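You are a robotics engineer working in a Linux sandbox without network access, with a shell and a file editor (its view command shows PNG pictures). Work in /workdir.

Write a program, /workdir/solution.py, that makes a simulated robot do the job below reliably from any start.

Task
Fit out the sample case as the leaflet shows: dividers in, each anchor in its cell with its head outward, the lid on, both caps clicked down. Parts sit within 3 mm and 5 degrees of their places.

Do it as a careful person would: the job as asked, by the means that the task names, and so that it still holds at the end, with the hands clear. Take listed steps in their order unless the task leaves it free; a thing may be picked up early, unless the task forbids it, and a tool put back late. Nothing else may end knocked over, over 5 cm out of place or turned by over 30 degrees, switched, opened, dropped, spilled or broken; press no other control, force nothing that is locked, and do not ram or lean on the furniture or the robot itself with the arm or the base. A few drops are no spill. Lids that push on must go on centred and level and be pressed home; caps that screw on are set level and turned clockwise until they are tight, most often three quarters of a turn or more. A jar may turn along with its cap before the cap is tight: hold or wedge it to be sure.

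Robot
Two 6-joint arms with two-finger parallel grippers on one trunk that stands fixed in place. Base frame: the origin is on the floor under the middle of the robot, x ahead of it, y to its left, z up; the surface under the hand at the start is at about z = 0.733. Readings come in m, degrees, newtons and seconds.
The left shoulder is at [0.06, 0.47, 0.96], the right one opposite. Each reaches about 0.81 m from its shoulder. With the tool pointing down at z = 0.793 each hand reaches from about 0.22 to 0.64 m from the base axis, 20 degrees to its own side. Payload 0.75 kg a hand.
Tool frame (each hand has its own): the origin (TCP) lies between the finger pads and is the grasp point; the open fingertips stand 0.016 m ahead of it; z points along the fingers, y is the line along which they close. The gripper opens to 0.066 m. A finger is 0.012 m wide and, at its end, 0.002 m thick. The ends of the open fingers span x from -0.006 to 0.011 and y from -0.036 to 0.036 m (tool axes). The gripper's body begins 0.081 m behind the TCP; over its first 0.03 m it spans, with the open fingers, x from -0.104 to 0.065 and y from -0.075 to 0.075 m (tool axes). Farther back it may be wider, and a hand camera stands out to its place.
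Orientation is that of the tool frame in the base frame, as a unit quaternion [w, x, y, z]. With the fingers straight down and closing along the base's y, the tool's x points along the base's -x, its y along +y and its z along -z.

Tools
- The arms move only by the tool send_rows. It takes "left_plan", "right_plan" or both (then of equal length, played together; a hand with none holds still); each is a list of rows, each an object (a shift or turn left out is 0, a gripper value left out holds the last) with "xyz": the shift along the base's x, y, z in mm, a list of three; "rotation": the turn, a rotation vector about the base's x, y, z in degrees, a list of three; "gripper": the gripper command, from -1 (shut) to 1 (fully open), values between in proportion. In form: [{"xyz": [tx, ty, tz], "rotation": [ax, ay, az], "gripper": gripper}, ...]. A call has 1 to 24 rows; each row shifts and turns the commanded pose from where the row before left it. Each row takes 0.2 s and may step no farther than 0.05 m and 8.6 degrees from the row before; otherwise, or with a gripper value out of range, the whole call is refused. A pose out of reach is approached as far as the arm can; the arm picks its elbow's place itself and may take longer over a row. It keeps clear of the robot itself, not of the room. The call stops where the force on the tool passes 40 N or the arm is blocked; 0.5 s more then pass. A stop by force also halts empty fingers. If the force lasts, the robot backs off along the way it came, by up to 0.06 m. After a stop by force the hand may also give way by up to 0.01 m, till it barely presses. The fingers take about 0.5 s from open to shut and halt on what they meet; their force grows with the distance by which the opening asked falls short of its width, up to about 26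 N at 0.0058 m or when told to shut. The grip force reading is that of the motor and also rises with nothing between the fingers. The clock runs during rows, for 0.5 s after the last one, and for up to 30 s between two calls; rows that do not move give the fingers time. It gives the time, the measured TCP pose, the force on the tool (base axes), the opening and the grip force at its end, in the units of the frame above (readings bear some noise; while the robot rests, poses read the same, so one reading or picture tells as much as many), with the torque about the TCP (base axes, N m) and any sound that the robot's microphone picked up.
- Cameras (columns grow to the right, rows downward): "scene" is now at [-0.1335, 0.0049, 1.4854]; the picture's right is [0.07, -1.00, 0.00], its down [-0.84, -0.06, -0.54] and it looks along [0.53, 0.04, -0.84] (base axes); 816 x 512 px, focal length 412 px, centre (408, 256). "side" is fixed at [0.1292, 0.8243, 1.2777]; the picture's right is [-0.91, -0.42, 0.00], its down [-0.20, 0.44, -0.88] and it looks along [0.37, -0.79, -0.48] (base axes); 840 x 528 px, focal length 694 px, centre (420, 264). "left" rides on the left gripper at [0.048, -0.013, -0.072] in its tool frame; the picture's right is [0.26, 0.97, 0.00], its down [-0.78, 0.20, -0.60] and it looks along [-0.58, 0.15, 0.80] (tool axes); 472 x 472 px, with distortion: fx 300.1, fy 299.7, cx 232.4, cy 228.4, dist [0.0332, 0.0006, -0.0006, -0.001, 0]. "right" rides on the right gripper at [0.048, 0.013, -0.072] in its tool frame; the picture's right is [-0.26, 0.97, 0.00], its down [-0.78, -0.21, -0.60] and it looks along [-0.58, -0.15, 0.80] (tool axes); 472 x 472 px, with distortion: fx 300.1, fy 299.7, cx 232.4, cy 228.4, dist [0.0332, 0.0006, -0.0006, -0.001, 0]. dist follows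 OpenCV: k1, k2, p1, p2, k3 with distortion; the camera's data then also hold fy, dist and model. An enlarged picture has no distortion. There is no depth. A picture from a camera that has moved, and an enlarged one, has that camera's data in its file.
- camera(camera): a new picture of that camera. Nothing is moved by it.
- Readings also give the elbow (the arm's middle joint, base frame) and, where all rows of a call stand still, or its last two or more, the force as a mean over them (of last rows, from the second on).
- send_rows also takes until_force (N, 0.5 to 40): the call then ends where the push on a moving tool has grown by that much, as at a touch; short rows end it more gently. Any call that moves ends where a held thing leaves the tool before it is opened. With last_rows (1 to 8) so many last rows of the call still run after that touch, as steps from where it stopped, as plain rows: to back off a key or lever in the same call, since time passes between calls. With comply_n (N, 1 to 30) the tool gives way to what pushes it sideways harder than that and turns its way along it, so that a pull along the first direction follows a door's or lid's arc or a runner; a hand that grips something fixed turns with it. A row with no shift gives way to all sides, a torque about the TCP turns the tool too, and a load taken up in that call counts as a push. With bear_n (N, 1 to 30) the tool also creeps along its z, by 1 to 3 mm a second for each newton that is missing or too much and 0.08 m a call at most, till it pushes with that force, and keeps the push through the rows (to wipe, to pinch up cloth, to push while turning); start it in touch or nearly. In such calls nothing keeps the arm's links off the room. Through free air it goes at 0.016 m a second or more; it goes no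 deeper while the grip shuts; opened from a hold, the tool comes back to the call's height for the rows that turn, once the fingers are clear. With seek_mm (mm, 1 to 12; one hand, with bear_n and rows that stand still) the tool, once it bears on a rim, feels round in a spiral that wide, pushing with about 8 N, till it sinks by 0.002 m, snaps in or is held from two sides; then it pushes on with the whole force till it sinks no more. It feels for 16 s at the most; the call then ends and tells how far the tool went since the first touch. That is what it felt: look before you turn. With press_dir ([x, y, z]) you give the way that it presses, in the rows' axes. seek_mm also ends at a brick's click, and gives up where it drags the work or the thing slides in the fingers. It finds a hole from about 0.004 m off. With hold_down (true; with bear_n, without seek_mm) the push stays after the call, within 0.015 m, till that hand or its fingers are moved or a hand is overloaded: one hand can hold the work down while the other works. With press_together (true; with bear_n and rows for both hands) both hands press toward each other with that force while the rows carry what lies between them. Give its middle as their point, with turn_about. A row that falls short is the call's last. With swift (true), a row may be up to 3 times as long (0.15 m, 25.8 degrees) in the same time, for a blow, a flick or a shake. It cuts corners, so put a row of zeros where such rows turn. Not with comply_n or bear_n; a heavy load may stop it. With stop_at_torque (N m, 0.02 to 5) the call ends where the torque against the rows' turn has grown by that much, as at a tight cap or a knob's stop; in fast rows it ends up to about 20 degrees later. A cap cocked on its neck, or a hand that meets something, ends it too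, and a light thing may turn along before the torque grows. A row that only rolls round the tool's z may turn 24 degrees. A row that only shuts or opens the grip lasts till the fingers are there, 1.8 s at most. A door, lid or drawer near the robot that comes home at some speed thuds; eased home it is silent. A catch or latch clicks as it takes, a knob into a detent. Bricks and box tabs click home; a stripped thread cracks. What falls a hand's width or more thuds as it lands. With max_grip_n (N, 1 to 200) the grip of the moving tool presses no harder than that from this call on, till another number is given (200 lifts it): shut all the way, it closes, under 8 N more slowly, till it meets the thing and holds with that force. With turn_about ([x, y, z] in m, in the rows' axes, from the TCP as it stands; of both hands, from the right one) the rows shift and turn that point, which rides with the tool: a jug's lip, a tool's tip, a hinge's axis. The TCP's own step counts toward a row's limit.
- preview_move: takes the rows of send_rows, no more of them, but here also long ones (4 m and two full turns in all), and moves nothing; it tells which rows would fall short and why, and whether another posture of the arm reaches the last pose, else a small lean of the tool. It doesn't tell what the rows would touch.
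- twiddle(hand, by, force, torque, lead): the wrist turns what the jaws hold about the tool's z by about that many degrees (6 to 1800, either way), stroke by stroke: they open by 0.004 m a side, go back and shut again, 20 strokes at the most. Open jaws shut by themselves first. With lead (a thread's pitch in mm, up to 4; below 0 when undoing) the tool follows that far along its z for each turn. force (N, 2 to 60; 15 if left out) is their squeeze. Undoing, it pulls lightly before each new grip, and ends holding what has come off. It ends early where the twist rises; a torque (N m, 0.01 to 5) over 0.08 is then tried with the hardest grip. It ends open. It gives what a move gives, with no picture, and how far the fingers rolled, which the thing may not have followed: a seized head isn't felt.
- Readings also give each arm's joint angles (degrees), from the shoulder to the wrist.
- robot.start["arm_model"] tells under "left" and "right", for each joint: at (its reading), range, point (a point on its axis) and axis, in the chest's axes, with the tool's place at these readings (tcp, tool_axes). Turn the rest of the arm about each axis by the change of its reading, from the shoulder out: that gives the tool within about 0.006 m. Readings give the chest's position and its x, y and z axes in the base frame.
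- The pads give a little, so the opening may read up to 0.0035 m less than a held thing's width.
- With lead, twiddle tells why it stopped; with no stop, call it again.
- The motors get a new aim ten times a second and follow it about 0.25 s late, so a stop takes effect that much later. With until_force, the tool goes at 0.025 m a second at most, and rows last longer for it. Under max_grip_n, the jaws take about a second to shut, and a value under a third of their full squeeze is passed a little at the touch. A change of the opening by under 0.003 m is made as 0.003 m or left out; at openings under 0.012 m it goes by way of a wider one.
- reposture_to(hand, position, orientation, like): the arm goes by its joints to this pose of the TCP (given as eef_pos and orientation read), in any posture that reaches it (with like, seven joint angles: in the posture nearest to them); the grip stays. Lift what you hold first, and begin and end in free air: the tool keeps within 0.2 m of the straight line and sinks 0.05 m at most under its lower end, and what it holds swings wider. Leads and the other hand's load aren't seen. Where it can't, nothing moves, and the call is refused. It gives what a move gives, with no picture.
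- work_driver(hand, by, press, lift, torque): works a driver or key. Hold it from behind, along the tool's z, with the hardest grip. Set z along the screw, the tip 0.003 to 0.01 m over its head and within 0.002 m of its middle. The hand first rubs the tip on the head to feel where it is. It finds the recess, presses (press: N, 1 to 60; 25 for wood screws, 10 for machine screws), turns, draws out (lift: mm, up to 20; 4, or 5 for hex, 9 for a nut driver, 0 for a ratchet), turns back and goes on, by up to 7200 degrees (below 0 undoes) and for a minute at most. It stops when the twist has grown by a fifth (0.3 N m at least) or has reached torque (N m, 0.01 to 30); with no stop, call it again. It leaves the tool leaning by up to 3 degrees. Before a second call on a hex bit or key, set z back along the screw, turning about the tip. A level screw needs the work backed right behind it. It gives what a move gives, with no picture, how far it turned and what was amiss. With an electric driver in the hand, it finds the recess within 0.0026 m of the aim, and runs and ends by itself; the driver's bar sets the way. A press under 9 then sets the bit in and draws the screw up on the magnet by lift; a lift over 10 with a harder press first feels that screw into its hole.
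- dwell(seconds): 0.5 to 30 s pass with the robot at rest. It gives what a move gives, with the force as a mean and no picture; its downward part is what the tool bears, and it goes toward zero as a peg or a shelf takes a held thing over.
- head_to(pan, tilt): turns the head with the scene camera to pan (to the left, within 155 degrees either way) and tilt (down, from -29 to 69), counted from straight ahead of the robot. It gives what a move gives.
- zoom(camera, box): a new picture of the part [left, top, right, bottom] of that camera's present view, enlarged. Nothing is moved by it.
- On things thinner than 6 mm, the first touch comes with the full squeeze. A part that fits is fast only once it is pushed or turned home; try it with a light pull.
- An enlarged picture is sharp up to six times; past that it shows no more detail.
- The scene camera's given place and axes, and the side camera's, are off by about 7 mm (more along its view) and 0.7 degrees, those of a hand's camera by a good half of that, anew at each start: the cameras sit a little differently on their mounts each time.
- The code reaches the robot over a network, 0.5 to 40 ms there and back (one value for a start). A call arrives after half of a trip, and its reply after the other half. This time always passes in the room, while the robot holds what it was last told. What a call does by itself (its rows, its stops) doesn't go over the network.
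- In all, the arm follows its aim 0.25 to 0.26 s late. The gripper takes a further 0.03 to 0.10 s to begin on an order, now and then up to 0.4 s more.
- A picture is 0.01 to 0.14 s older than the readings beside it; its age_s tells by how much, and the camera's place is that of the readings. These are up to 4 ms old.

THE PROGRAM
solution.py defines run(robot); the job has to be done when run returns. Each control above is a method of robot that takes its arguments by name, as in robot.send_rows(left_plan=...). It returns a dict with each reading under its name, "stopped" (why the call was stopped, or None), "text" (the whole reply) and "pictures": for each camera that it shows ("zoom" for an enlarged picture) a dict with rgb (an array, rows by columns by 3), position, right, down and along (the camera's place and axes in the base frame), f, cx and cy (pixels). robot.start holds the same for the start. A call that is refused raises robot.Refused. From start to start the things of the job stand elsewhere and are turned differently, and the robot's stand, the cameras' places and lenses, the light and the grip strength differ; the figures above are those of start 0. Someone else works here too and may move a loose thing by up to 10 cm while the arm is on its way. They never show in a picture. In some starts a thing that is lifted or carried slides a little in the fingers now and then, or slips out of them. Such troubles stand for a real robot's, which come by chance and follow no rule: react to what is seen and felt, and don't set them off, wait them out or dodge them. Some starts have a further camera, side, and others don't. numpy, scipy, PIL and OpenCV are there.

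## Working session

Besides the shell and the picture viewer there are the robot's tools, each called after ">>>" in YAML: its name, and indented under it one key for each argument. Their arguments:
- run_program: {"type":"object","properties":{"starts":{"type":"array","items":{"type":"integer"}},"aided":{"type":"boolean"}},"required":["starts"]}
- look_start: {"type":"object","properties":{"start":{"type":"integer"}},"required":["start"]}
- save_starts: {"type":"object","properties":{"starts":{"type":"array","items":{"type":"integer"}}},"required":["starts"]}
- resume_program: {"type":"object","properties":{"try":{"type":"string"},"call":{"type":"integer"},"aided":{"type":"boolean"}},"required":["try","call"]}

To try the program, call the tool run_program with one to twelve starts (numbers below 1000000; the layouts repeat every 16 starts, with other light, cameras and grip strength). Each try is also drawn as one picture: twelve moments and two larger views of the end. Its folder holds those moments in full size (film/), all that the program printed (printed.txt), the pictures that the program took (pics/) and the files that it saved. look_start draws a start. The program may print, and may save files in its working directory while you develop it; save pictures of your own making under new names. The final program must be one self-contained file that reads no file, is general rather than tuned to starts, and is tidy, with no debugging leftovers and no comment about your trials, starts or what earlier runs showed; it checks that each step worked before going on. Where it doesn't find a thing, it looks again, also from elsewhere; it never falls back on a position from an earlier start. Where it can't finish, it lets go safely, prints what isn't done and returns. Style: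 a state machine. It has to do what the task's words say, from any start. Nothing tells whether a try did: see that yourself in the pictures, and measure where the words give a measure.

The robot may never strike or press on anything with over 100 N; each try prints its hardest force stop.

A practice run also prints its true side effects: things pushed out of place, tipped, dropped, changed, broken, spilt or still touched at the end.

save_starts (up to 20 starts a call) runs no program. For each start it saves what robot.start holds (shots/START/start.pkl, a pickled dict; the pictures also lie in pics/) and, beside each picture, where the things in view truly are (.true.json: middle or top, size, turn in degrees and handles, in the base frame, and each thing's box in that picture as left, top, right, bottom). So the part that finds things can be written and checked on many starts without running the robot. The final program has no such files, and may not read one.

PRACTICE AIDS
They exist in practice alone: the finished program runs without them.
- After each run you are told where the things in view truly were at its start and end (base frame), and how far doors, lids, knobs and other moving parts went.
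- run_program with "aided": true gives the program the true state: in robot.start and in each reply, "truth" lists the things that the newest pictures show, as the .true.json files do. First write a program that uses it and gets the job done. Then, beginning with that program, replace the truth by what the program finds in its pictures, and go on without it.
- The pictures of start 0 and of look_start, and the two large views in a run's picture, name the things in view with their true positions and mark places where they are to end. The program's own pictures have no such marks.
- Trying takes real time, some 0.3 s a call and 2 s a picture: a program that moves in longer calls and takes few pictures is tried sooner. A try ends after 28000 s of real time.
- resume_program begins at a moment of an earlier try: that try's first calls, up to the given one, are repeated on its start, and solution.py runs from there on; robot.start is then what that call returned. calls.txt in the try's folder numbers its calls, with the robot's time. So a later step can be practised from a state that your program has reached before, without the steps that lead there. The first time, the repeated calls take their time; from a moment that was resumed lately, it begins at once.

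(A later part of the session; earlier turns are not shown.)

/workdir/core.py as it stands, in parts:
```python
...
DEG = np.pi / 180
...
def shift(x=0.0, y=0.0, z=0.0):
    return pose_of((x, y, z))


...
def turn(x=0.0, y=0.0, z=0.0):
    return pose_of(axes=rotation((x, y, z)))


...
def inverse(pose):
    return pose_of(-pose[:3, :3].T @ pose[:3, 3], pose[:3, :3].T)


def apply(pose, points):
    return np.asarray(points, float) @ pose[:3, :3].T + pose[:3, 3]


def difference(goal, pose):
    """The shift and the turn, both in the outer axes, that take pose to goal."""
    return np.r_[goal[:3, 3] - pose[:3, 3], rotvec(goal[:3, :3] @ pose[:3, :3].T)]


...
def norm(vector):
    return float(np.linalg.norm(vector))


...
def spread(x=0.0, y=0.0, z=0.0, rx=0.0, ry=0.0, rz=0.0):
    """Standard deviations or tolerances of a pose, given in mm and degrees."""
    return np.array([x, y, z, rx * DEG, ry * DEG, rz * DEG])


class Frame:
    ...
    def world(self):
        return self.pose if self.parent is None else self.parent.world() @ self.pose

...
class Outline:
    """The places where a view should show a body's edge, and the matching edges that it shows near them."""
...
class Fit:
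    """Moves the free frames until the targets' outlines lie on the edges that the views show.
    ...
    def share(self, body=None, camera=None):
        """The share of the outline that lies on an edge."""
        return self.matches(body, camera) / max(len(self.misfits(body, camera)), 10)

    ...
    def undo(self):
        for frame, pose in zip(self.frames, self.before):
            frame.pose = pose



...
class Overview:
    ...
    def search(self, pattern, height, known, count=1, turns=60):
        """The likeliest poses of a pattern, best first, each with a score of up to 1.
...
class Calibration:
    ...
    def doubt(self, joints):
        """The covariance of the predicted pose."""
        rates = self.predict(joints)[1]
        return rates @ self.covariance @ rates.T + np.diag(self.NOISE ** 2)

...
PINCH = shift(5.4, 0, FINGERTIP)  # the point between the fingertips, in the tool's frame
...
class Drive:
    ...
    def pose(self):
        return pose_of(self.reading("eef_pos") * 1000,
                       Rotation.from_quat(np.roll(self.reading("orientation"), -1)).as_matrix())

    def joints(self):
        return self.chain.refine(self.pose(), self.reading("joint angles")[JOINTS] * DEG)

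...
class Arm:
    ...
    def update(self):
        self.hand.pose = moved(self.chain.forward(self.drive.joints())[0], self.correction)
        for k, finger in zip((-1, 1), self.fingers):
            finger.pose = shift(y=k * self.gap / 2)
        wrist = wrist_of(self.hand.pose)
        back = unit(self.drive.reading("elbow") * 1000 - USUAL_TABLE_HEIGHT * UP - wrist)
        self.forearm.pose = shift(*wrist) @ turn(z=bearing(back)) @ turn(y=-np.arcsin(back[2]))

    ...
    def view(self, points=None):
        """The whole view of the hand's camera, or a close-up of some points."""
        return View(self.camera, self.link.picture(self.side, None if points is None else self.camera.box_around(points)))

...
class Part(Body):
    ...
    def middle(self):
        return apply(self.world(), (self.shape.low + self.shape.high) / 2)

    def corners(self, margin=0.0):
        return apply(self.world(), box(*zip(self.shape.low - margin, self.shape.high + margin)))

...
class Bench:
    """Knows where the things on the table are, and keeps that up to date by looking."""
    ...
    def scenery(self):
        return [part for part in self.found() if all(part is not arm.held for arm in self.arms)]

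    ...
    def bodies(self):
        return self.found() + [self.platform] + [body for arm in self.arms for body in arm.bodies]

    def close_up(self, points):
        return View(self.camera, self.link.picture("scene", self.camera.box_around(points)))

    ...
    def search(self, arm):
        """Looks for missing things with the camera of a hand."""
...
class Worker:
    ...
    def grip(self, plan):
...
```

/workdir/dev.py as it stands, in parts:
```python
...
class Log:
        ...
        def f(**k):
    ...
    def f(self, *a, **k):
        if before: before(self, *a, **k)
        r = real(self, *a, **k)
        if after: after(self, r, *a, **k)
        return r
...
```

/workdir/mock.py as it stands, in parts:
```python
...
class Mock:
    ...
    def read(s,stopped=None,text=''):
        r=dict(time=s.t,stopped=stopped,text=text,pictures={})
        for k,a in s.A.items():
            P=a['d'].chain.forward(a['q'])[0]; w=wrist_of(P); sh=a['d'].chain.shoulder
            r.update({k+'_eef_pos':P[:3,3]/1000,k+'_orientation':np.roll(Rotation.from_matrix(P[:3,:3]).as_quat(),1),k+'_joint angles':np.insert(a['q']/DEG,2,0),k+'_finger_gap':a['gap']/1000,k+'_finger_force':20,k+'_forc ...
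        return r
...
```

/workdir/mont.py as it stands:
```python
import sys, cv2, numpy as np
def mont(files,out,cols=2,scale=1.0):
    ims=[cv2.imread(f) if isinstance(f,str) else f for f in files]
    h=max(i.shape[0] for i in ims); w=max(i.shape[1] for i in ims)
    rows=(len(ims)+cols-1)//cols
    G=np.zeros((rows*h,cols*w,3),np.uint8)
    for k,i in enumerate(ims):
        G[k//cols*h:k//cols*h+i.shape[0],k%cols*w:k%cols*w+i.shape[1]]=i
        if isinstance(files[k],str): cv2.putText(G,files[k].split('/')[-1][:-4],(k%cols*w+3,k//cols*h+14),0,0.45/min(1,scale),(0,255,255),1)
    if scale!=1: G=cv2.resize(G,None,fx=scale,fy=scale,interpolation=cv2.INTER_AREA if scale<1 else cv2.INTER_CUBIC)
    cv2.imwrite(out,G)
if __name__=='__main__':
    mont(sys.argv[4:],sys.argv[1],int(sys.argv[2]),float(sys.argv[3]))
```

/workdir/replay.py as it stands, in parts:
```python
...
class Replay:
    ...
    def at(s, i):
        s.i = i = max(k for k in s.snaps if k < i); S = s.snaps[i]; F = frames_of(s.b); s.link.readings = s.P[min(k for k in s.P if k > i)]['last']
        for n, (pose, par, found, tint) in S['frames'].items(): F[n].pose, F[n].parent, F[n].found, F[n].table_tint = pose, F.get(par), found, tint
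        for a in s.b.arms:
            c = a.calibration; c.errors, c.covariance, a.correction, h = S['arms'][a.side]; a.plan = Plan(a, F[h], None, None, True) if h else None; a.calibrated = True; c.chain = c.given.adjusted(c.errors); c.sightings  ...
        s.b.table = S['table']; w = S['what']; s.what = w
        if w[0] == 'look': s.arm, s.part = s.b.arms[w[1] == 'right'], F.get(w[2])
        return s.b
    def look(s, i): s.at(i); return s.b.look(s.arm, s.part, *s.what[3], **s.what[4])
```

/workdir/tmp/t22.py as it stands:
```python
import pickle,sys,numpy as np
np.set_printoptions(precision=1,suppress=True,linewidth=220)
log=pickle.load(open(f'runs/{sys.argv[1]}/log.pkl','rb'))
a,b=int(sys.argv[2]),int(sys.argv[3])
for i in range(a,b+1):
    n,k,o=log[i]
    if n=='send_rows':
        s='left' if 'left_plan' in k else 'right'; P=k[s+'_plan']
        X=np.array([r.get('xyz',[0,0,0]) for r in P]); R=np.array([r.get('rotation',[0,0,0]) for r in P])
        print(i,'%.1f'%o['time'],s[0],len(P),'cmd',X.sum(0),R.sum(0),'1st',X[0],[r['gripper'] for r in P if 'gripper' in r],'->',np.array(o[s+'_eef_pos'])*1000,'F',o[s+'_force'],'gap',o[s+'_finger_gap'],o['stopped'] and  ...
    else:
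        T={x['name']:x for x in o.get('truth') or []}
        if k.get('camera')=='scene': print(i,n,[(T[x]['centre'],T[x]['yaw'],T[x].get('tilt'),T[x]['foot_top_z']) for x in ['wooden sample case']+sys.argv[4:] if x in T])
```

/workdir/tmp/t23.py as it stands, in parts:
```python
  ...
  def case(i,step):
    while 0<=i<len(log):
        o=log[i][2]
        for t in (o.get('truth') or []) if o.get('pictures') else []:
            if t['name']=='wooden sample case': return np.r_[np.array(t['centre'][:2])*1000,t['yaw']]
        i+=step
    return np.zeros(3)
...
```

```bash
cd /workdir && cat > tmp/t33.py <<'E'
from replay import *
import sys,glob,time
for d,i0 in (('024_start3',251),('023_start8',235),('024_start6',751),('024_start6',700),('024_start7',1248),('024_start9',1394),('024_start1',1405),('024_start11',1538)):
    R=Replay('runs/'+d)
    i=[k for k in sorted(R.snaps) if k>=i0-3 and R.snaps[k]['what'][0]=='look' and k+3 in R.P][0]
    b=R.at(i+1); arm=R.arm; other=b.arms[arm is b.arms[0]]
    arm.view(); b.close_up(b.case.corners(35)); other.update(); v=other.view()
    pred=other.hand.pose; doubt=other.calibration.doubt(other.drive.joints())
    best=[]; t=time.time()
    for rx,ry in itertools.product((-3,0,3),repeat=2):
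        other.hand.pose=pred@other.camera.pose@turn(x=rx*DEG)@turn(y=ry*DEG)@inverse(other.camera.pose)
        for r in (25,8,3): f=Fit([v],b.scenery(),b.bodies(),{other.hand:spread(6,6,6,2,2,2)},r)
        best.append((round(f.share(),2),rx,ry,(difference(other.hand.pose,pred)/U).round(1)))
    print(d,other.side,'doubt',(np.sqrt(np.diag(doubt))/U).round(1),'corr',(other.correction/U).round(1),'\n   ',max(best,key=first),sum(x[0]>.6 for x in best),best[4][0],'err',(other.calibration.errors[:6]/DEG).round(1))
E
./py tmp/t33.py; awk '$1<=222' runs/024_start3/printed.txt | grep "look l" | cut -c1-150
```

```text
024_start3 left doubt [1.9 1.9 1.8 0.3 0.3 0.3] corr [ 1.9 -8.5  8.1 -1.3 -9.7  0.1] 
    (0.82, 3, -3, array([ -0.7,   8.1, -10.3,   0.7,   9.7,  -0.2])) 1 0.27 err [-0.3 -0.   0.8  0.1  3.2 -2.3]
023_start8 right doubt [2.3 2.3 2.5 0.3 0.3 0.3] corr [ 2.1 -3.8 -0.8 -0.2  0.4  0.2] 
    (0.91, -3, -3, array([20.4, -8.4,  4.3,  0.2, -0.2, -0.5])) 3 0.36 err [ 0.6 -1.2  1.3  1.  -0.4  1.3]
024_start6 right doubt [1.7 1.8 1.8 0.3 0.3 0.3] corr [ 0.2 -0.1 -0.3 -0.2  0.1  0. ] 
    (0.9, -3, 0, array([-1.9, -1.7, -0.1,  0.7, -0.1, -0.1])) 2 0.9 err [-0.4  0.1  0.6  1.5  1.1 -4.9]
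024_start6 right doubt [1.7 1.8 1.8 0.3 0.3 0.3] corr [ 0.2 -0.1 -0.3 -0.2  0.1  0. ] 
    (0.89, -3, 0, array([-1.6, -2.1,  1. ,  0.6, -0.1, -0.1])) 2 0.88 err [-0.4  0.1  0.6  1.5  1.1 -4.9]
024_start7 left doubt [1.4 1.4 1.4 0.3 0.3 0.3] corr [ 0.1  0.2 -0.3 -0.1 -0.1  0. ] 
    (0.76, 0, 0, array([-0.5,  0.2, -1.2, -0.1, -0.1, -0.1])) 1 0.76 err [-0.9  0.2  0.2  3.3 -2.3 -1.6]
024_start9 left doubt [1.4 1.4 1.4 0.3 0.3 0.3] corr [ 0.4  0.   0.4  0.   0.  -0. ] 
    (0.79, 0, 0, array([-0.6,  1.6, -0.3, -0. ,  0. ,  0.1])) 1 0.79 err [-0.1 -0.2 -0.2  1.5 -0.3  1.3]
024_start1 left doubt [1.5 1.4 1.5 0.3 0.3 0.3] corr [ 0.1  0.4 -0.3 -0.   0.2  0.1] 
    (0.81, 0, 0, array([-1. ,  0.7, -0.4, -0. , -0.3,  0. ])) 1 0.81 err [-0.1 -0.1 -0.1 -1.1  1.1 -1.4]
024_start11 left doubt [1.5 1.4 1.4 0.3 0.3 0.3] corr [-0.1 -0.   0.1 -0.4 -0.  -0.1] 
    (0.8, 0, 0, array([-1. ,  0.7, -0.4,  0.3, -0.1,  0.1])) 1 0.8 err [-0.1  0.1 -0.3  0.9 -0.9 -1. ]
  31   35 look l  0.71 0.92 0.00 0.71 0.92 0.00 dh [-1.4 10.5 -0.2  1.6  4.6 -1. ]
  35   42 look l  0.89 0.95 0.00 0.89 0.95 0.00 dh [ 0.5  1.5 -1.8  0.1 -0.3 -0.1]
  39   48 look l  0.81 0.97 0.00 0.81 0.97 0.00 dh [-0.7  1.   0.1  0.1  0.2 -0.1]
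  70  102 look l gold stud anchor 0.82 0.95 0.00 0.99 1.00 0.00 dh [ 0.1  0.2  0.7 -0.3 -0.3 -0. ]
  74  107 look l gold stud anchor 0.90 0.94 0.00 0.98 1.00 0.00 dh [ 0.3 -1.5 -0.2  0.1  0.3 -0.1]
  80  112 look l gold stud anchor 0.90 0.94 0.00 0.98 0.98 0.00 dh [ 0.2  0.4 -0.2  0.1 -0.1  0.2]
  87  124 look l gold stud anchor 0.94 0.94 0.00 0.94 1.00 0.00 dh [ 0.6  0.1  0.  -0.1 -0.1  0.2] grip [-2.2 -0.1  1.4  0.9  0.4 -0.4]
  92  129 look l gold stud anchor 0.99 0.94 0.00 0.99 1.00 0.00 dh [ 1.9 -0.5  0.1 -0.1  0.2 -0.2]
  97  139 look l silver dome anchor 0.94 0.98 0.00 0.94 0.96 0.00 dh [-1.4  1.  -1.2  0.2  0.  -0.1]
 100  142 look l silver dome anchor 0.92 0.99 0.00 0.92 0.97 0.00 dh [ 0.1 -0.4 -0.2  0.1  0.2 -0.1]
 107  153 look l silver dome anchor 0.83 0.92 0.00 0.83 0.90 0.00 dh [ 1.3 -0.  -0.2 -0.3 -0.5  0.2] grip [-0.   0.5  0.3  0.1 -0.3  0. ]
 112  159 look l silver dome anchor 0.87 0.98 0.00 0.90 0.98 0.00 dh [-0.7 -0.5  0.2 -0.   0.1  0. ]
 117  169 look l second cap 0.84 0.94 0.00 0.87 1.00 0.00 dh [-0.1  0.8  0.9  0.3  0.4 -0.1]
 123  176 look l second cap 0.81 0.97 0.00 0.78 0.00 0.00 dh [ 0.1 -1.   0.2 -0.1 -0.  -0. ]
 129  186 look l second cap 1.00 0.94 0.00 1.00 1.00 0.00 dh [ 0.   0.6  0.4  0.  -0.1  0.2] grip [ 0.3 -0.7 -0.8 -0.4 -2.6  0. ]
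 134  191 look l second cap 0.98 0.94 0.00 0.96 1.00 0.00 dh [ 0.4  0.2  0.3 -0.1 -0.1  0.1]
 151  215 look l case 0.94 0.98 0.77 0.96 0.98 0.97 dh [-0.8 -0.6  0.9 -0.3 -0.8 -0.3]
 158  223 look l case 0.92 0.98 0.74 0.92 0.96 0.96 dh [ 0.9 -1.2  0.3 -0.3 -1.4  0.1]
 165  230 look l case 0.86 0.97 0.87 0.86 0.97 0.96 dh [ 0.1 -2.3  1.3 -0.1 -1.6 -0. ]
 169  233 look l case 0.83 0.96 0.91 0.83 0.96 0.96 dh [ 0.5 -2.3  2.1 -0.2 -1.9  0. ]
 174  238 look l case 0.76 0.95 0.89 0.76 0.96 0.96 dh [ 0.6 -1.8  1.1 -0.2 -1.6 -0. ]
 178  241 look l case 0.74 0.96 0.90 0.74 0.97 0.97 dh [ 0.8 -1.6  1.  -0.2 -1.8  0.1]
 182  245 look l case 0.69 0.95 0.90 0.69 0.97 0.96 dh [ 0.  -1.1  1.1 -0.1 -1.   0.1]
 211  277 look l case 0.06 0.94 0.86 0.03 0.95 0.95 dh [ 0.4  1.2  0.6 -0.1  0.  -0.2]
```

```bash
cd /workdir && for s in 1 7 9 11; do echo "== $s"; grep -B4 -A0 "Setback" runs/024_start$s/printed.txt | cut -c1-170; done
```

```text
== 1
1355 1794 SEAT lid right [24.  0.]
1356 1804   go [290. 520. 300.] miss [ 1.3 -1.5 -1.5  0.   0.2 -0.1]
1357 1805   go [ 292. -522.  298.] miss [-0.1  0.2  0.5  0.2 -0.1 -0. ]
1359 1812   go [ 603. -246.   55.] miss [-0.  -0.4  1.   0.3  0.2 -0.1]
Setback: the lid is not where it was.
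== 7
 132  185 look l silver dome anchor 0.89 0.92 0.00 0.98 0.97 0.00 dh [ 0.5 -0.1 -0.1 -0.2 -0.  -0.1]
 132  185 ASIDE first cap left [316.  53.   9.] [0. 0.] [330. 480.   0.]
 133  189   go [426. 475.  82.] miss [ 0.9 -1.   1.4 -0.2 -0.1 -0.2]
 134  194   go [312.  49.  55.] miss [ 1.7  0.8  0.4  0.1 -0.1 -0.2]
Setback: the first cap is not where it was.
== 9
 168  227   go [293.  33.  31.] miss [ 9.4 -3.   0.4 -0.1  0.1 -1.2]
 170  229   go [284.  33.  31.] miss [ 9.6 -3.6  0.4  0.2 -0.  -1.4]
 172  231   go [273.  35.  31.] miss [10.4 -3.6  0.6  0.   0.1 -1.4]
 174  233   go [261.  37.  31.] miss [ 8.4 -2.8  0.7 -0.1  0.  -1.2]
Setback: the right arm stopped: out of reach.
--
1203 1624 look r silver eye anchor 0.84 0.93 0.89 0.55 0.59 0.36 dh [ 0.1 -0.   0.  -0.  -0.  -0.1]
1204 1630   go [429.  -6.  37.] miss [ 0.8  2.1  4.2  0.4 -0.2  0.1]
1207 1630 look r silver eye anchor 0.86 0.94 0.89 0.67 1.00 0.40 dh [-0.2 -0.2  0.2  0.  -0.2 -0.1]
1208 1636   go [427.  -6.  36.] miss [ 0.7  0.2 -0.6  0.1 -0.2  0.2]
Setback: the silver eye anchor is not where it was.
--
1487 2041 SEAT second cap right [0. 0.]
1489 2054   go [290. 520. 300.] miss [-0.2 -1.8  2.   0.2 -0.3  0.4]
1490 2056   go [ 293. -521.  302.] miss [ 1.4  1.3  1.6 -0.2  0.1  0. ]
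1491 2060   go [ 475. -207.   55.] miss [ 1.4 -0.5  4.  -0.2 -0.2 -0.5]
Setback: the second cap is not where it was.
== 11
1702 2300 SEAT second cap left [0. 0.]
1704 2309   go [ 290. -520.  300.] miss [-1.2  1.   2.7 -0.2 -0.3 -0.2]
1705 2311   go [287. 520. 297.] miss [-1.1 -0.5  1.9  0.2 -0.4 -0.1]
1706 2315   go [425. 227.  55.] miss [-1.8  2.3 -1.   0.1  0.3 -0. ]
Setback: the second cap is not where it was.
```

```bash
cd /workdir && cat > seated.py <<'E'
import sys,glob,re,numpy as np
rows=[]
for d in sorted(glob.glob(f'runs/{sys.argv[1]}*')):
    L=open(d+'/printed.txt').read().split('\n'); s=None
    for l in L:
        m=re.search(r'SEAT (\w+ \w+) anchor (\w+) \[(.*)\]',l)
        if m: s=(m[2][0],*map(float,m[3].split()))
        m=re.search(r'(\d+) +\d+ SEATED (\w+ \w+) anchor \[(.*?)\] true (\[(.*)\])?',l)
        if m:
            v=np.array(m[3].split(),float).reshape(2,3).mean(0); t=np.array(m[5].split(),float) if m[5] else v
            rows.append((d[5:],m[1],m[2],s,v[:2].round(1),t[:2]))
T=np.array([r[5] for r in rows]); V=np.array([r[4] for r in rows])
print(len(rows),'true std',T.std(0).round(2),'seen std',V.std(0).round(2),'diff',(T-V).std(0).round(2),'y>2:',(abs(V[:,1])>2).mean().round(2))
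for r in rows:
    if abs(r[5][0])>1.7 or abs(r[4][0])>1.5 or len(sys.argv)>2 and re.search(sys.argv[2],r[2]): print(*r)
E
./py seated.py 024 "silver eye"; awk '$1>=660 && $1<=674' runs/024_start4/printed.txt | cut -c1-170;  ./py tmp/t22.py 024_start4 664 674 "silver eye anchor"
```

```text
70 true std [0.98 2.21] seen std [0.76 2.14] diff [0.58 0.59] y>2: 0.4
024_start1 693 silver eye ('l', 9.0, 0.0) [-0.7 -0.6] [-0.3 -1. ]
024_start11 663 silver eye ('l', 9.0, 0.0) [-0.1 -1.3] [-0. -1.]
024_start4 674 silver eye ('l', 0.0, 0.0) [3.  3.6] [4. 4.]
024_start6 504 gold dome ('l', 0.0, 0.0) [ 1.6 -4.1] [ 1.7 -4.4]
024_start6 592 silver eye ('l', -17.0, 0.0) [-0.3 -0.2] [0.8 0.6]
024_start7 569 gold dome ('l', 8.0, -28.0) [1.7 0. ] [ 1.3 -0.3]
024_start7 672 silver eye ('l', 0.0, 0.0) [2.6 3.8] [3.8 4.2]
024_start8 606 silver eye ('l', 9.0, 0.0) [ 0.6 -3.3] [ 1.1 -3.1]
024_start9 594 silver eye ('l', 9.0, 0.0) [-1.1  4.1] [0.3 3.3]
 660  871   go [315.  69.  39.] miss [ 0.4  0.2 -1.1  0.1 -0.2  0.2]
 661  872   go [315.  69.  39.] miss [-0.5  1.1 -1.1  0.3  0.1 -0. ]
 662  874   go [315.  69.  39.] miss [ 0.5 -0.   0.   0.  -0.1 -0.1]
 665  874 look l silver eye anchor 0.69 0.79 0.84 0.81 0.30 0.20 dh [-0.1 -0.7 -0.6 -0.1 -0.1 -0.1] grip [-0.1 -0.5 -3.3 -3.  -1.5 -0.1]
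 666  880   go [315.  69.  36.] miss [-0.5 -0.2  0.6 -0.5 -0.1  0.1]
 669  880 look l silver eye anchor 0.65 0.77 0.83 0.78 0.20 0.10 dh [ 0.2 -0.1 -0.5  0.  -0.2 -0.1] grip [-0.1 -0.4 -3.  -3.4 -1.2 -0.1]
 670  888   gap 16.5 -> 16.3 0.1
 671  890   go [315.  69.  67.] miss [ 1.  -1.   0.7 -0.   0.1 -0.1]
 674  890 look l silver eye anchor 0.83 0.85 0.84 0.87 0.60 0.43 dh [-1.5  3.   4.1  0.9  1.2  0.5]
 674  890 SEATED silver eye anchor [ 3.   4.  -0.4  3.   3.1 -0.4] true [ 4.   4.  -0.1]
 674  890 SEAT silver hook anchor left [9. 0.]
664 zoom [([0.375, 0.031, 0.746], 90.0, 0, [0.721, 0.771]), ([0.301, 0.089, 0.752], 139.0, 86, [0.735, 0.768])]
666 880.3 l 4 cmd [ -1.7   1.6 -11.4] [4.3 1.6 0.9] 1st [ -1.9   1.4 -10.7] [] -> [302.8  73.1 761.7] F [-5.8, 11.1, 2.6] gap 0.0133 None
668 zoom [([0.375, 0.031, 0.746], 90.0, 0, [0.721, 0.771]), ([0.301, 0.09, 0.751], 131.0, 83, [0.732, 0.771])]
670 887.6 l 2 cmd [0 0 0] [0 0 0] 1st [0 0 0] [-0.5] -> [302.8  73.6 761.9] F [-2.2, 3.1, -0.1] gap 0.0163 None
671 889.5 l 7 cmd [ 2.9 -1.6 42.5] [-1.4 -0.8  0.4] 1st [ 2.  -0.4 13.6] [] -> [303.9  72.7 792.6] F [-1.0, 1.7, -6.3] gap 0.0163 None
673 zoom [([0.374, 0.031, 0.746], 90.0, 0, [0.721, 0.771]), ([0.298, 0.09, 0.738], 18.0, 85, [0.719, 0.757])]
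```

```bash
cd /workdir && awk '$1>=630 && $1<=660' runs/024_start4/printed.txt | grep -v " go " | cut -c1-170; awk '$1>=635 && $1<=672' runs/024_start7/printed.txt | grep -v " go " | cut -c1-170; ./py mont.py tmp/m.png 1 1 runs/024_start4/o0655.jpg runs/024_start4/o0669.jpg 2>/dev/null || ls runs/024_start4/o06[4-6]*
```

```text
 634  837 look l silver eye anchor 0.84 0.92 0.00 0.83 0.97 0.00 dh [ 0.1 -0.3 -1.4 -0.1  0.9  0.1]
 638  840 look l silver eye anchor 0.86 0.92 0.00 0.87 0.97 0.00 dh [ 0.1  0.1  0.1  0.1  0.5 -0.1]
 639  842   gap 0 -> 13.3 33.4
 645  850 look l silver eye anchor 0.88 0.85 0.86 0.79 0.79 0.95 dh [-0.9 -1.5  0.2 -0.  -1.8 -0. ] grip [-0.1 -0.2 -0.3 -1.1  0.2  0.2]
 649  853 look l silver eye anchor 0.88 0.84 0.86 0.79 0.87 0.95 dh [ 0.1 -0.1  0.1 -0.2  0.   0. ] grip [-0.1 -0.2 -0.4 -1.5  0.2  0.1]
 652  853 look l silver eye anchor 0.88 0.85 0.86 0.80 0.87 0.95 dh [-0.  0.  0.  0.  0.  0.] grip [-0.1 -0.2 -0.4 -1.8  0.1  0.1]
 659  864 look l silver eye anchor 0.70 0.78 0.84 0.84 0.33 0.00 dh [ 1.2 -2.7 -3.8 -0.8 -1.2 -0.4] grip [ 0.1 -0.2 -1.4 -1.7  1.7 -0.5]
 636  811 look l silver eye anchor 0.80 0.90 0.00 0.83 0.91 0.00 dh [-0.1  0.8 -0.2  0.1  0.1  0.1]
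 642  818 look l silver eye anchor 0.85 0.90 0.00 0.81 0.98 0.00 dh [ 0.2 -0.1 -0.9 -0.1  1.1  0.2]
 643  820   gap 0 -> 13.2 33.0
 649  827 look l silver eye anchor 0.89 0.91 0.90 0.77 0.86 0.00 dh [-0.7  0.1  0.2 -0.1 -1.1 -0.2] grip [ 0.1  0.2 -0.5 -1.8 -0.1  0.1]
 652  827 look l silver eye anchor 0.90 0.92 0.90 0.77 0.88 0.00 dh [ 0.  0.  0. -0.  0. -0.] grip [ 0.1  0.3 -0.5 -2.5 -0.2  0.1]
 657  836 look l silver eye anchor 0.73 0.86 0.90 0.80 0.38 0.00 dh [ 1.6 -3.2 -3.9 -0.9 -1.3 -0.4] grip [ 0.1  0.2 -2.2 -3.1 -1.3 -0.2]
 662  843 look l silver eye anchor 0.71 0.86 0.89 0.84 0.36 0.00 dh [ 0.   0.  -0.6 -0.2 -0.3 -0.1] grip [ 0.3  0.3 -1.2 -2.9  1.1 -0.5]
 667  851 look l silver eye anchor 0.73 0.85 0.90 0.83 0.28 0.00 dh [ 0.  -0.6 -0.1  0.2  0.   0.1] grip [ 0.3  0.3 -1.2 -3.   1.  -0.5]
 668  857   gap 16.4 -> 16.2 0.1
 672  859 look l silver eye anchor 0.89 0.91 0.90 0.91 0.85 0.00 dh [-1.5  3.8  5.1  0.9  1.5  0.4]
 672  859 SEATED silver eye anchor [ 2.6  4.1 -0.   2.6  3.4 -0. ] true [3.8 4.2 0.9]
 672  859 SEAT silver hook anchor left [9. 0.]
runs/024_start4/o0645.jpg
runs/024_start4/o0649.jpg
runs/024_start4/o0652.jpg
runs/024_start4/o0659.jpg
runs/024_start4/o0665.jpg
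runs/024_start4/o0669.jpg
```

```bash
cd /workdir && ./py mont.py tmp/m.png 1 1 runs/024_start4/o0652.jpg runs/024_start4/o0659.jpg
```

```text
(no output)
```

View /workdir/tmp/m.png

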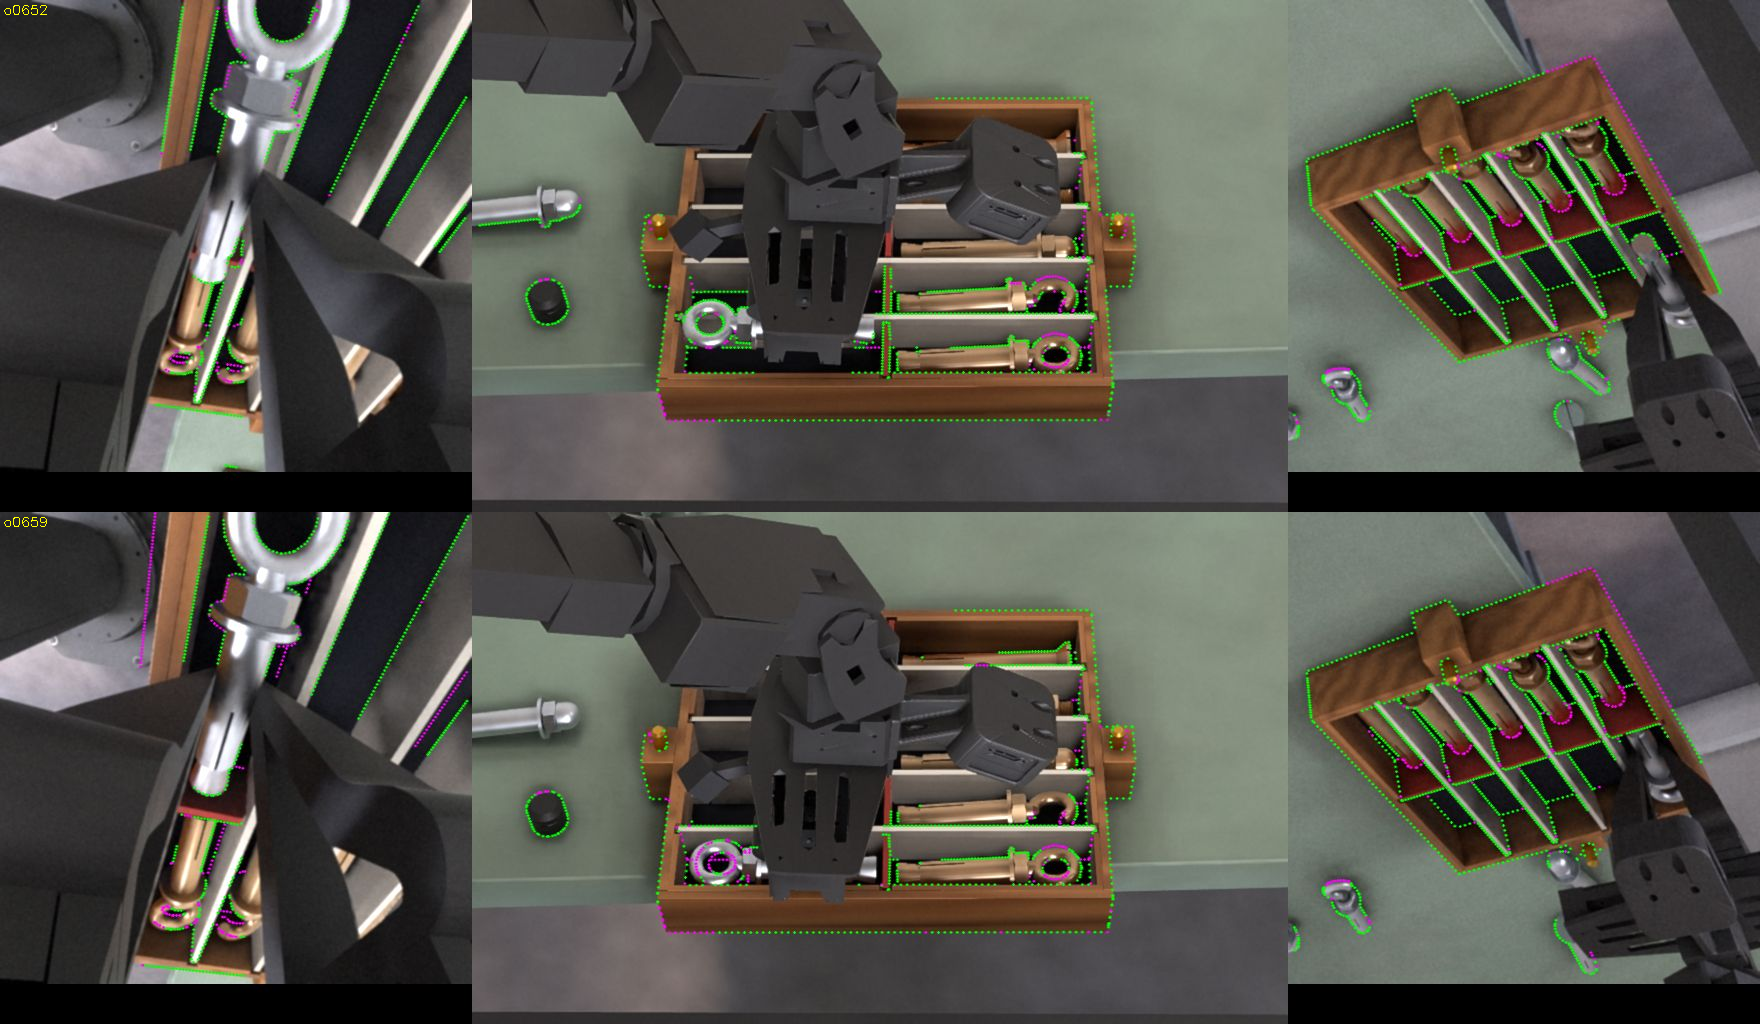

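```bash
cd /workdir && cat > looks.py <<'E'
"""looks.py VARIANTS.py name...: replays looks near the case, compares with truth"""
from replay import *
import sys,glob,time,multiprocessing as mp,types,os
def tpose(t): return shift(*np.array(t['centre']) * 1000) @ turn(z=t['yaw'] * DEG)
def one(d):
    R=Replay(d); out=[]
    I=[k for k in sorted(R.snaps) if R.snaps[k]['what'][0]=='look' and R.snaps[k]['what'][2] and all(k+j in R.P for j in (1,2,3))]
    def low(k):
        S=R.snaps[k]; return S['frames'][S['what'][1]+'hand'][0][2,3]<48
    I=[k for n,k in enumerate(I) if (low(k) and (R.snaps[k]['arms'][R.snaps[k]['what'][1]][3] or n%4==0 or R.snaps[k]['what'][2]=='case')) or n%10==0]
    for k in I:
        b=R.at(k+1); arm,part=R.arm,R.part
        for a in b.arms: a.correction=np.zeros(6); a.update(); a.calibration.learn=lambda *x:None
        if arm.held and 'anchor' in part.name and norm(difference(arm.grip.pose,PINCH)[:3])<4: arm.grip.pose=PINCH
        h=arm.hand.pose
        try: f=b.look(arm,part)
        except Setback as e: out.append((d,k,part.name,None)); continue
        T={x['name']:x for x in R.P[k+2]['truth']}; T.update({x['name']:x for x in R.P[k+1]['truth']}); e=np.full(3,np.nan)
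        nm={'cross divider':'red cross divider'}.get(part.name,part.name)
        if nm in T:
            C=tpose(T['wooden sample case']); C[2,3]=T['wooden sample case']['foot_top_z'][0]*1000
            e=apply(inverse(b.case.world()),part.middle() if 'div' in nm else part.world()[:3,3])-(inverse(C)@tpose(T[nm]))[:3,3]
        out.append((d,k,part.name,bool(arm.held),difference(arm.hand.pose@PINCH,h@PINCH)/U,e,f.share(None,arm.camera),f.share(part,b.camera)))
    return out
if __name__=='__main__':
    exec(open(sys.argv[1]).read())
    for v in sys.argv[2:]:
        variant(v); t=time.time()
        with mp.Pool(2) as p: O=sum(p.map(one,os.environ.get('RUNS','runs/024_start4 runs/024_start7 runs/024_start3 runs/024_start8 runs/024_start9').split(),1),[])
        G=[o for o in O if o[3] is not None]; D=np.array([o[4] for o in G]); E=np.array([o[5] for o in G]); H=np.array([o[3] for o in G])
        print(v,len(O),'fail',len(O)-len(G),'dh rms',np.sqrt((D**2).mean(0)).round(2),'>2.5mm',(np.abs(D[:,:3]).max(1)>2.5).sum(),'>1deg',(np.abs(D[:,3:]).max(1)>1).sum(),
          'held',np.nanstd(E[H],0).round(2),(np.abs(E[H])>2).sum(0),'free',np.nanstd(E[~H],0).round(2),(np.abs(E[~H])>2).sum(0),'share %.3f %.3f'%tuple(np.mean([o[6:8] for o in G],0)),'%.0fs'%(time.time()-t))
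        print('    ',[(o[0][9:],o[1],o[2][:10],o[4][:3].round(1).tolist()) for o in sorted(G,key=lambda o:-norm(o[4][:3]))[:4]],flush=True)
E
cat > tmp/v1.py <<'E'
_eq=Outline.equations; _loc=Bench.locate_hand
def variant(v):
    w=float(v[1:] or 1)
    def eq(s,*a,**k):
        m,W,r=_eq(s,*a,**k)
        if v[0] in 'CD':
            scale=s.view.f/max(90,norm(s.body.world()[:3,3]-s.view.camera.world()[:3,3]))
            W=W/(1+(scale*0.5)**2)*w
        return m,W,r
    Outline.equations=eq
    def loc(self,arm,view,depth=200):
        if v[0] in 'BD' and depth==200:
            fit=Fit([view],self.scenery(),self.bodies(),{arm.hand:spread(1.5,1.5,1.5,.3,.3,.3)},2)
            if fit.share()>0.65: return True
            fit.undo()
        return _loc(self,arm,view,depth)
    Bench.locate_hand=loc
E
timeout 570 ./py looks.py tmp/v1.py A B
```

```text
A 218 fail 0 dh rms [0.4  0.55 0.67 0.26 0.28 0.1 ] >2.5mm 4 >1deg 3 held [0.69 0.68 0.73] [2 2 2] free [0.47 0.7  1.94] [0 0 3] share 0.894 0.846 296s
     [('start7', 654, 'silver eye', [2.0, -3.2, -4.8]), ('start4', 662, 'silver eye', [1.3, -3.2, -4.6]), ('start4', 656, 'silver eye', [1.5, -2.7, -4.1]), ('start3', 368, 'cross divi', [-3.3, -0.9, -2.5])]
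```

```bash
cd /workdir && (./py looks.py tmp/v1.py B D0.2 C0.2 > tmp/looks1.txt 2>&1 &) ; sed -n 1,135p src/10_head.py; cat ed.py
```

```text
"""Fits out the anchor sample case: dividers, anchors, lid and caps.

Every part has a small solid model. Its outline is fitted to the camera pictures, which gives the poses of
the parts and of the hands in one table-level frame. The soft arms are steered by those poses.
Lengths are in mm; angles are in radians unless a name or docstring says degrees.
"""
import collections
import contextlib
import copy
import itertools

import cv2
import numpy as np
from scipy.linalg import block_diag
from scipy.optimize import linear_sum_assignment
from scipy.spatial import ConvexHull
from scipy.spatial.transform import Rotation

# ---------------------------------------------------------------------------------------------- poses

DEG = np.pi / 180
UP = np.array([0.0, 0.0, 1.0])


def pose_of(position=(0, 0, 0), axes=None):
    pose = np.eye(4)
    pose[:3, 3] = position
    if axes is not None:
        pose[:3, :3] = axes
    return pose


def shift(x=0.0, y=0.0, z=0.0):
    return pose_of((x, y, z))


def rotation(vector):
    return cv2.Rodrigues(np.array(vector, float))[0]


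def turn(x=0.0, y=0.0, z=0.0):
    return pose_of(axes=rotation((x, y, z)))


def rotvec(axes):
    return Rotation.from_matrix(axes[:3, :3]).as_rotvec()


def inverse(pose):
    return pose_of(-pose[:3, :3].T @ pose[:3, 3], pose[:3, :3].T)


def apply(pose, points):
    return np.asarray(points, float) @ pose[:3, :3].T + pose[:3, 3]


def difference(goal, pose):
    """The shift and the turn, both in the outer axes, that take pose to goal."""
    return np.r_[goal[:3, 3] - pose[:3, 3], rotvec(goal[:3, :3] @ pose[:3, :3].T)]


def moved(pose, step):
    """The counterpart of difference: moved(pose, difference(goal, pose)) is goal."""
    return pose_of(pose[:3, 3] + step[:3], rotation(step[3:]) @ pose[:3, :3])


def raised(pose, height):
    return shift(z=height) @ pose


def bearing(vector):
    return np.arctan2(vector[1], vector[0])


def yaw_of(pose):
    return bearing(pose[:2, 0])


def flat(pose):
    """The pose, let down level onto the table."""
    return shift(*pose[:2, 3]) @ turn(z=yaw_of(pose))


def wrap(angle):
    return (angle + np.pi) % (2 * np.pi) - np.pi


def norm(vector):
    return float(np.linalg.norm(vector))


def unit(vector):
    return np.asarray(vector, float) / max(norm(vector), 1e-12)


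def first(entry):
    return entry[0]


def spread(x=0.0, y=0.0, z=0.0, rx=0.0, ry=0.0, rz=0.0):
    """Standard deviations or tolerances of a pose, given in mm and degrees."""
    return np.array([x, y, z, rx * DEG, ry * DEG, rz * DEG])


class Frame:
    """A pose that is counted from a parent frame, or from the table if it has none."""

    def __init__(self, pose=None, parent=None):
        self.pose = np.eye(4) if pose is None else pose
        self.parent = parent

    def world(self):
        return self.pose if self.parent is None else self.parent.world() @ self.pose

    def place(self, world, parent=None):
        self.parent = parent
        self.pose = world if parent is None else inverse(parent.world()) @ world

    @contextlib.contextmanager
    def imagined_at(self, world):
        pose, parent = self.pose, self.parent
        self.place(world)
        yield
        self.pose, self.parent = pose, parent

    def level_axes(self):
        """Takes a small shift and turn from the frame's own axes to level ones with the same yaw."""
        world = self.world()
        axes = (turn(z=-yaw_of(world)) @ world)[:3, :3]
        return block_diag(axes, axes)

    def lineage(self):
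        return [self] + ([] if self.parent is None else self.parent.lineage())


def sub(p,*pairs):
    import glob
    if p.isdigit(): p=glob.glob('/workdir/src/%s_*.py'%p)[0]
    s=open(p).read()
    for a,b in zip(pairs[::2],pairs[1::2]):
        if isinstance(a,tuple):
            i=s.index(a[0]); j=s.index(a[1],i+1) if a[1] else len(s); s=s[:i]+b+s[j:]
        else:
            assert s.count(a)>=1,('NOT FOUND',a)
            s=s.replace(a,b)
    open(p,'w').write(s)
```

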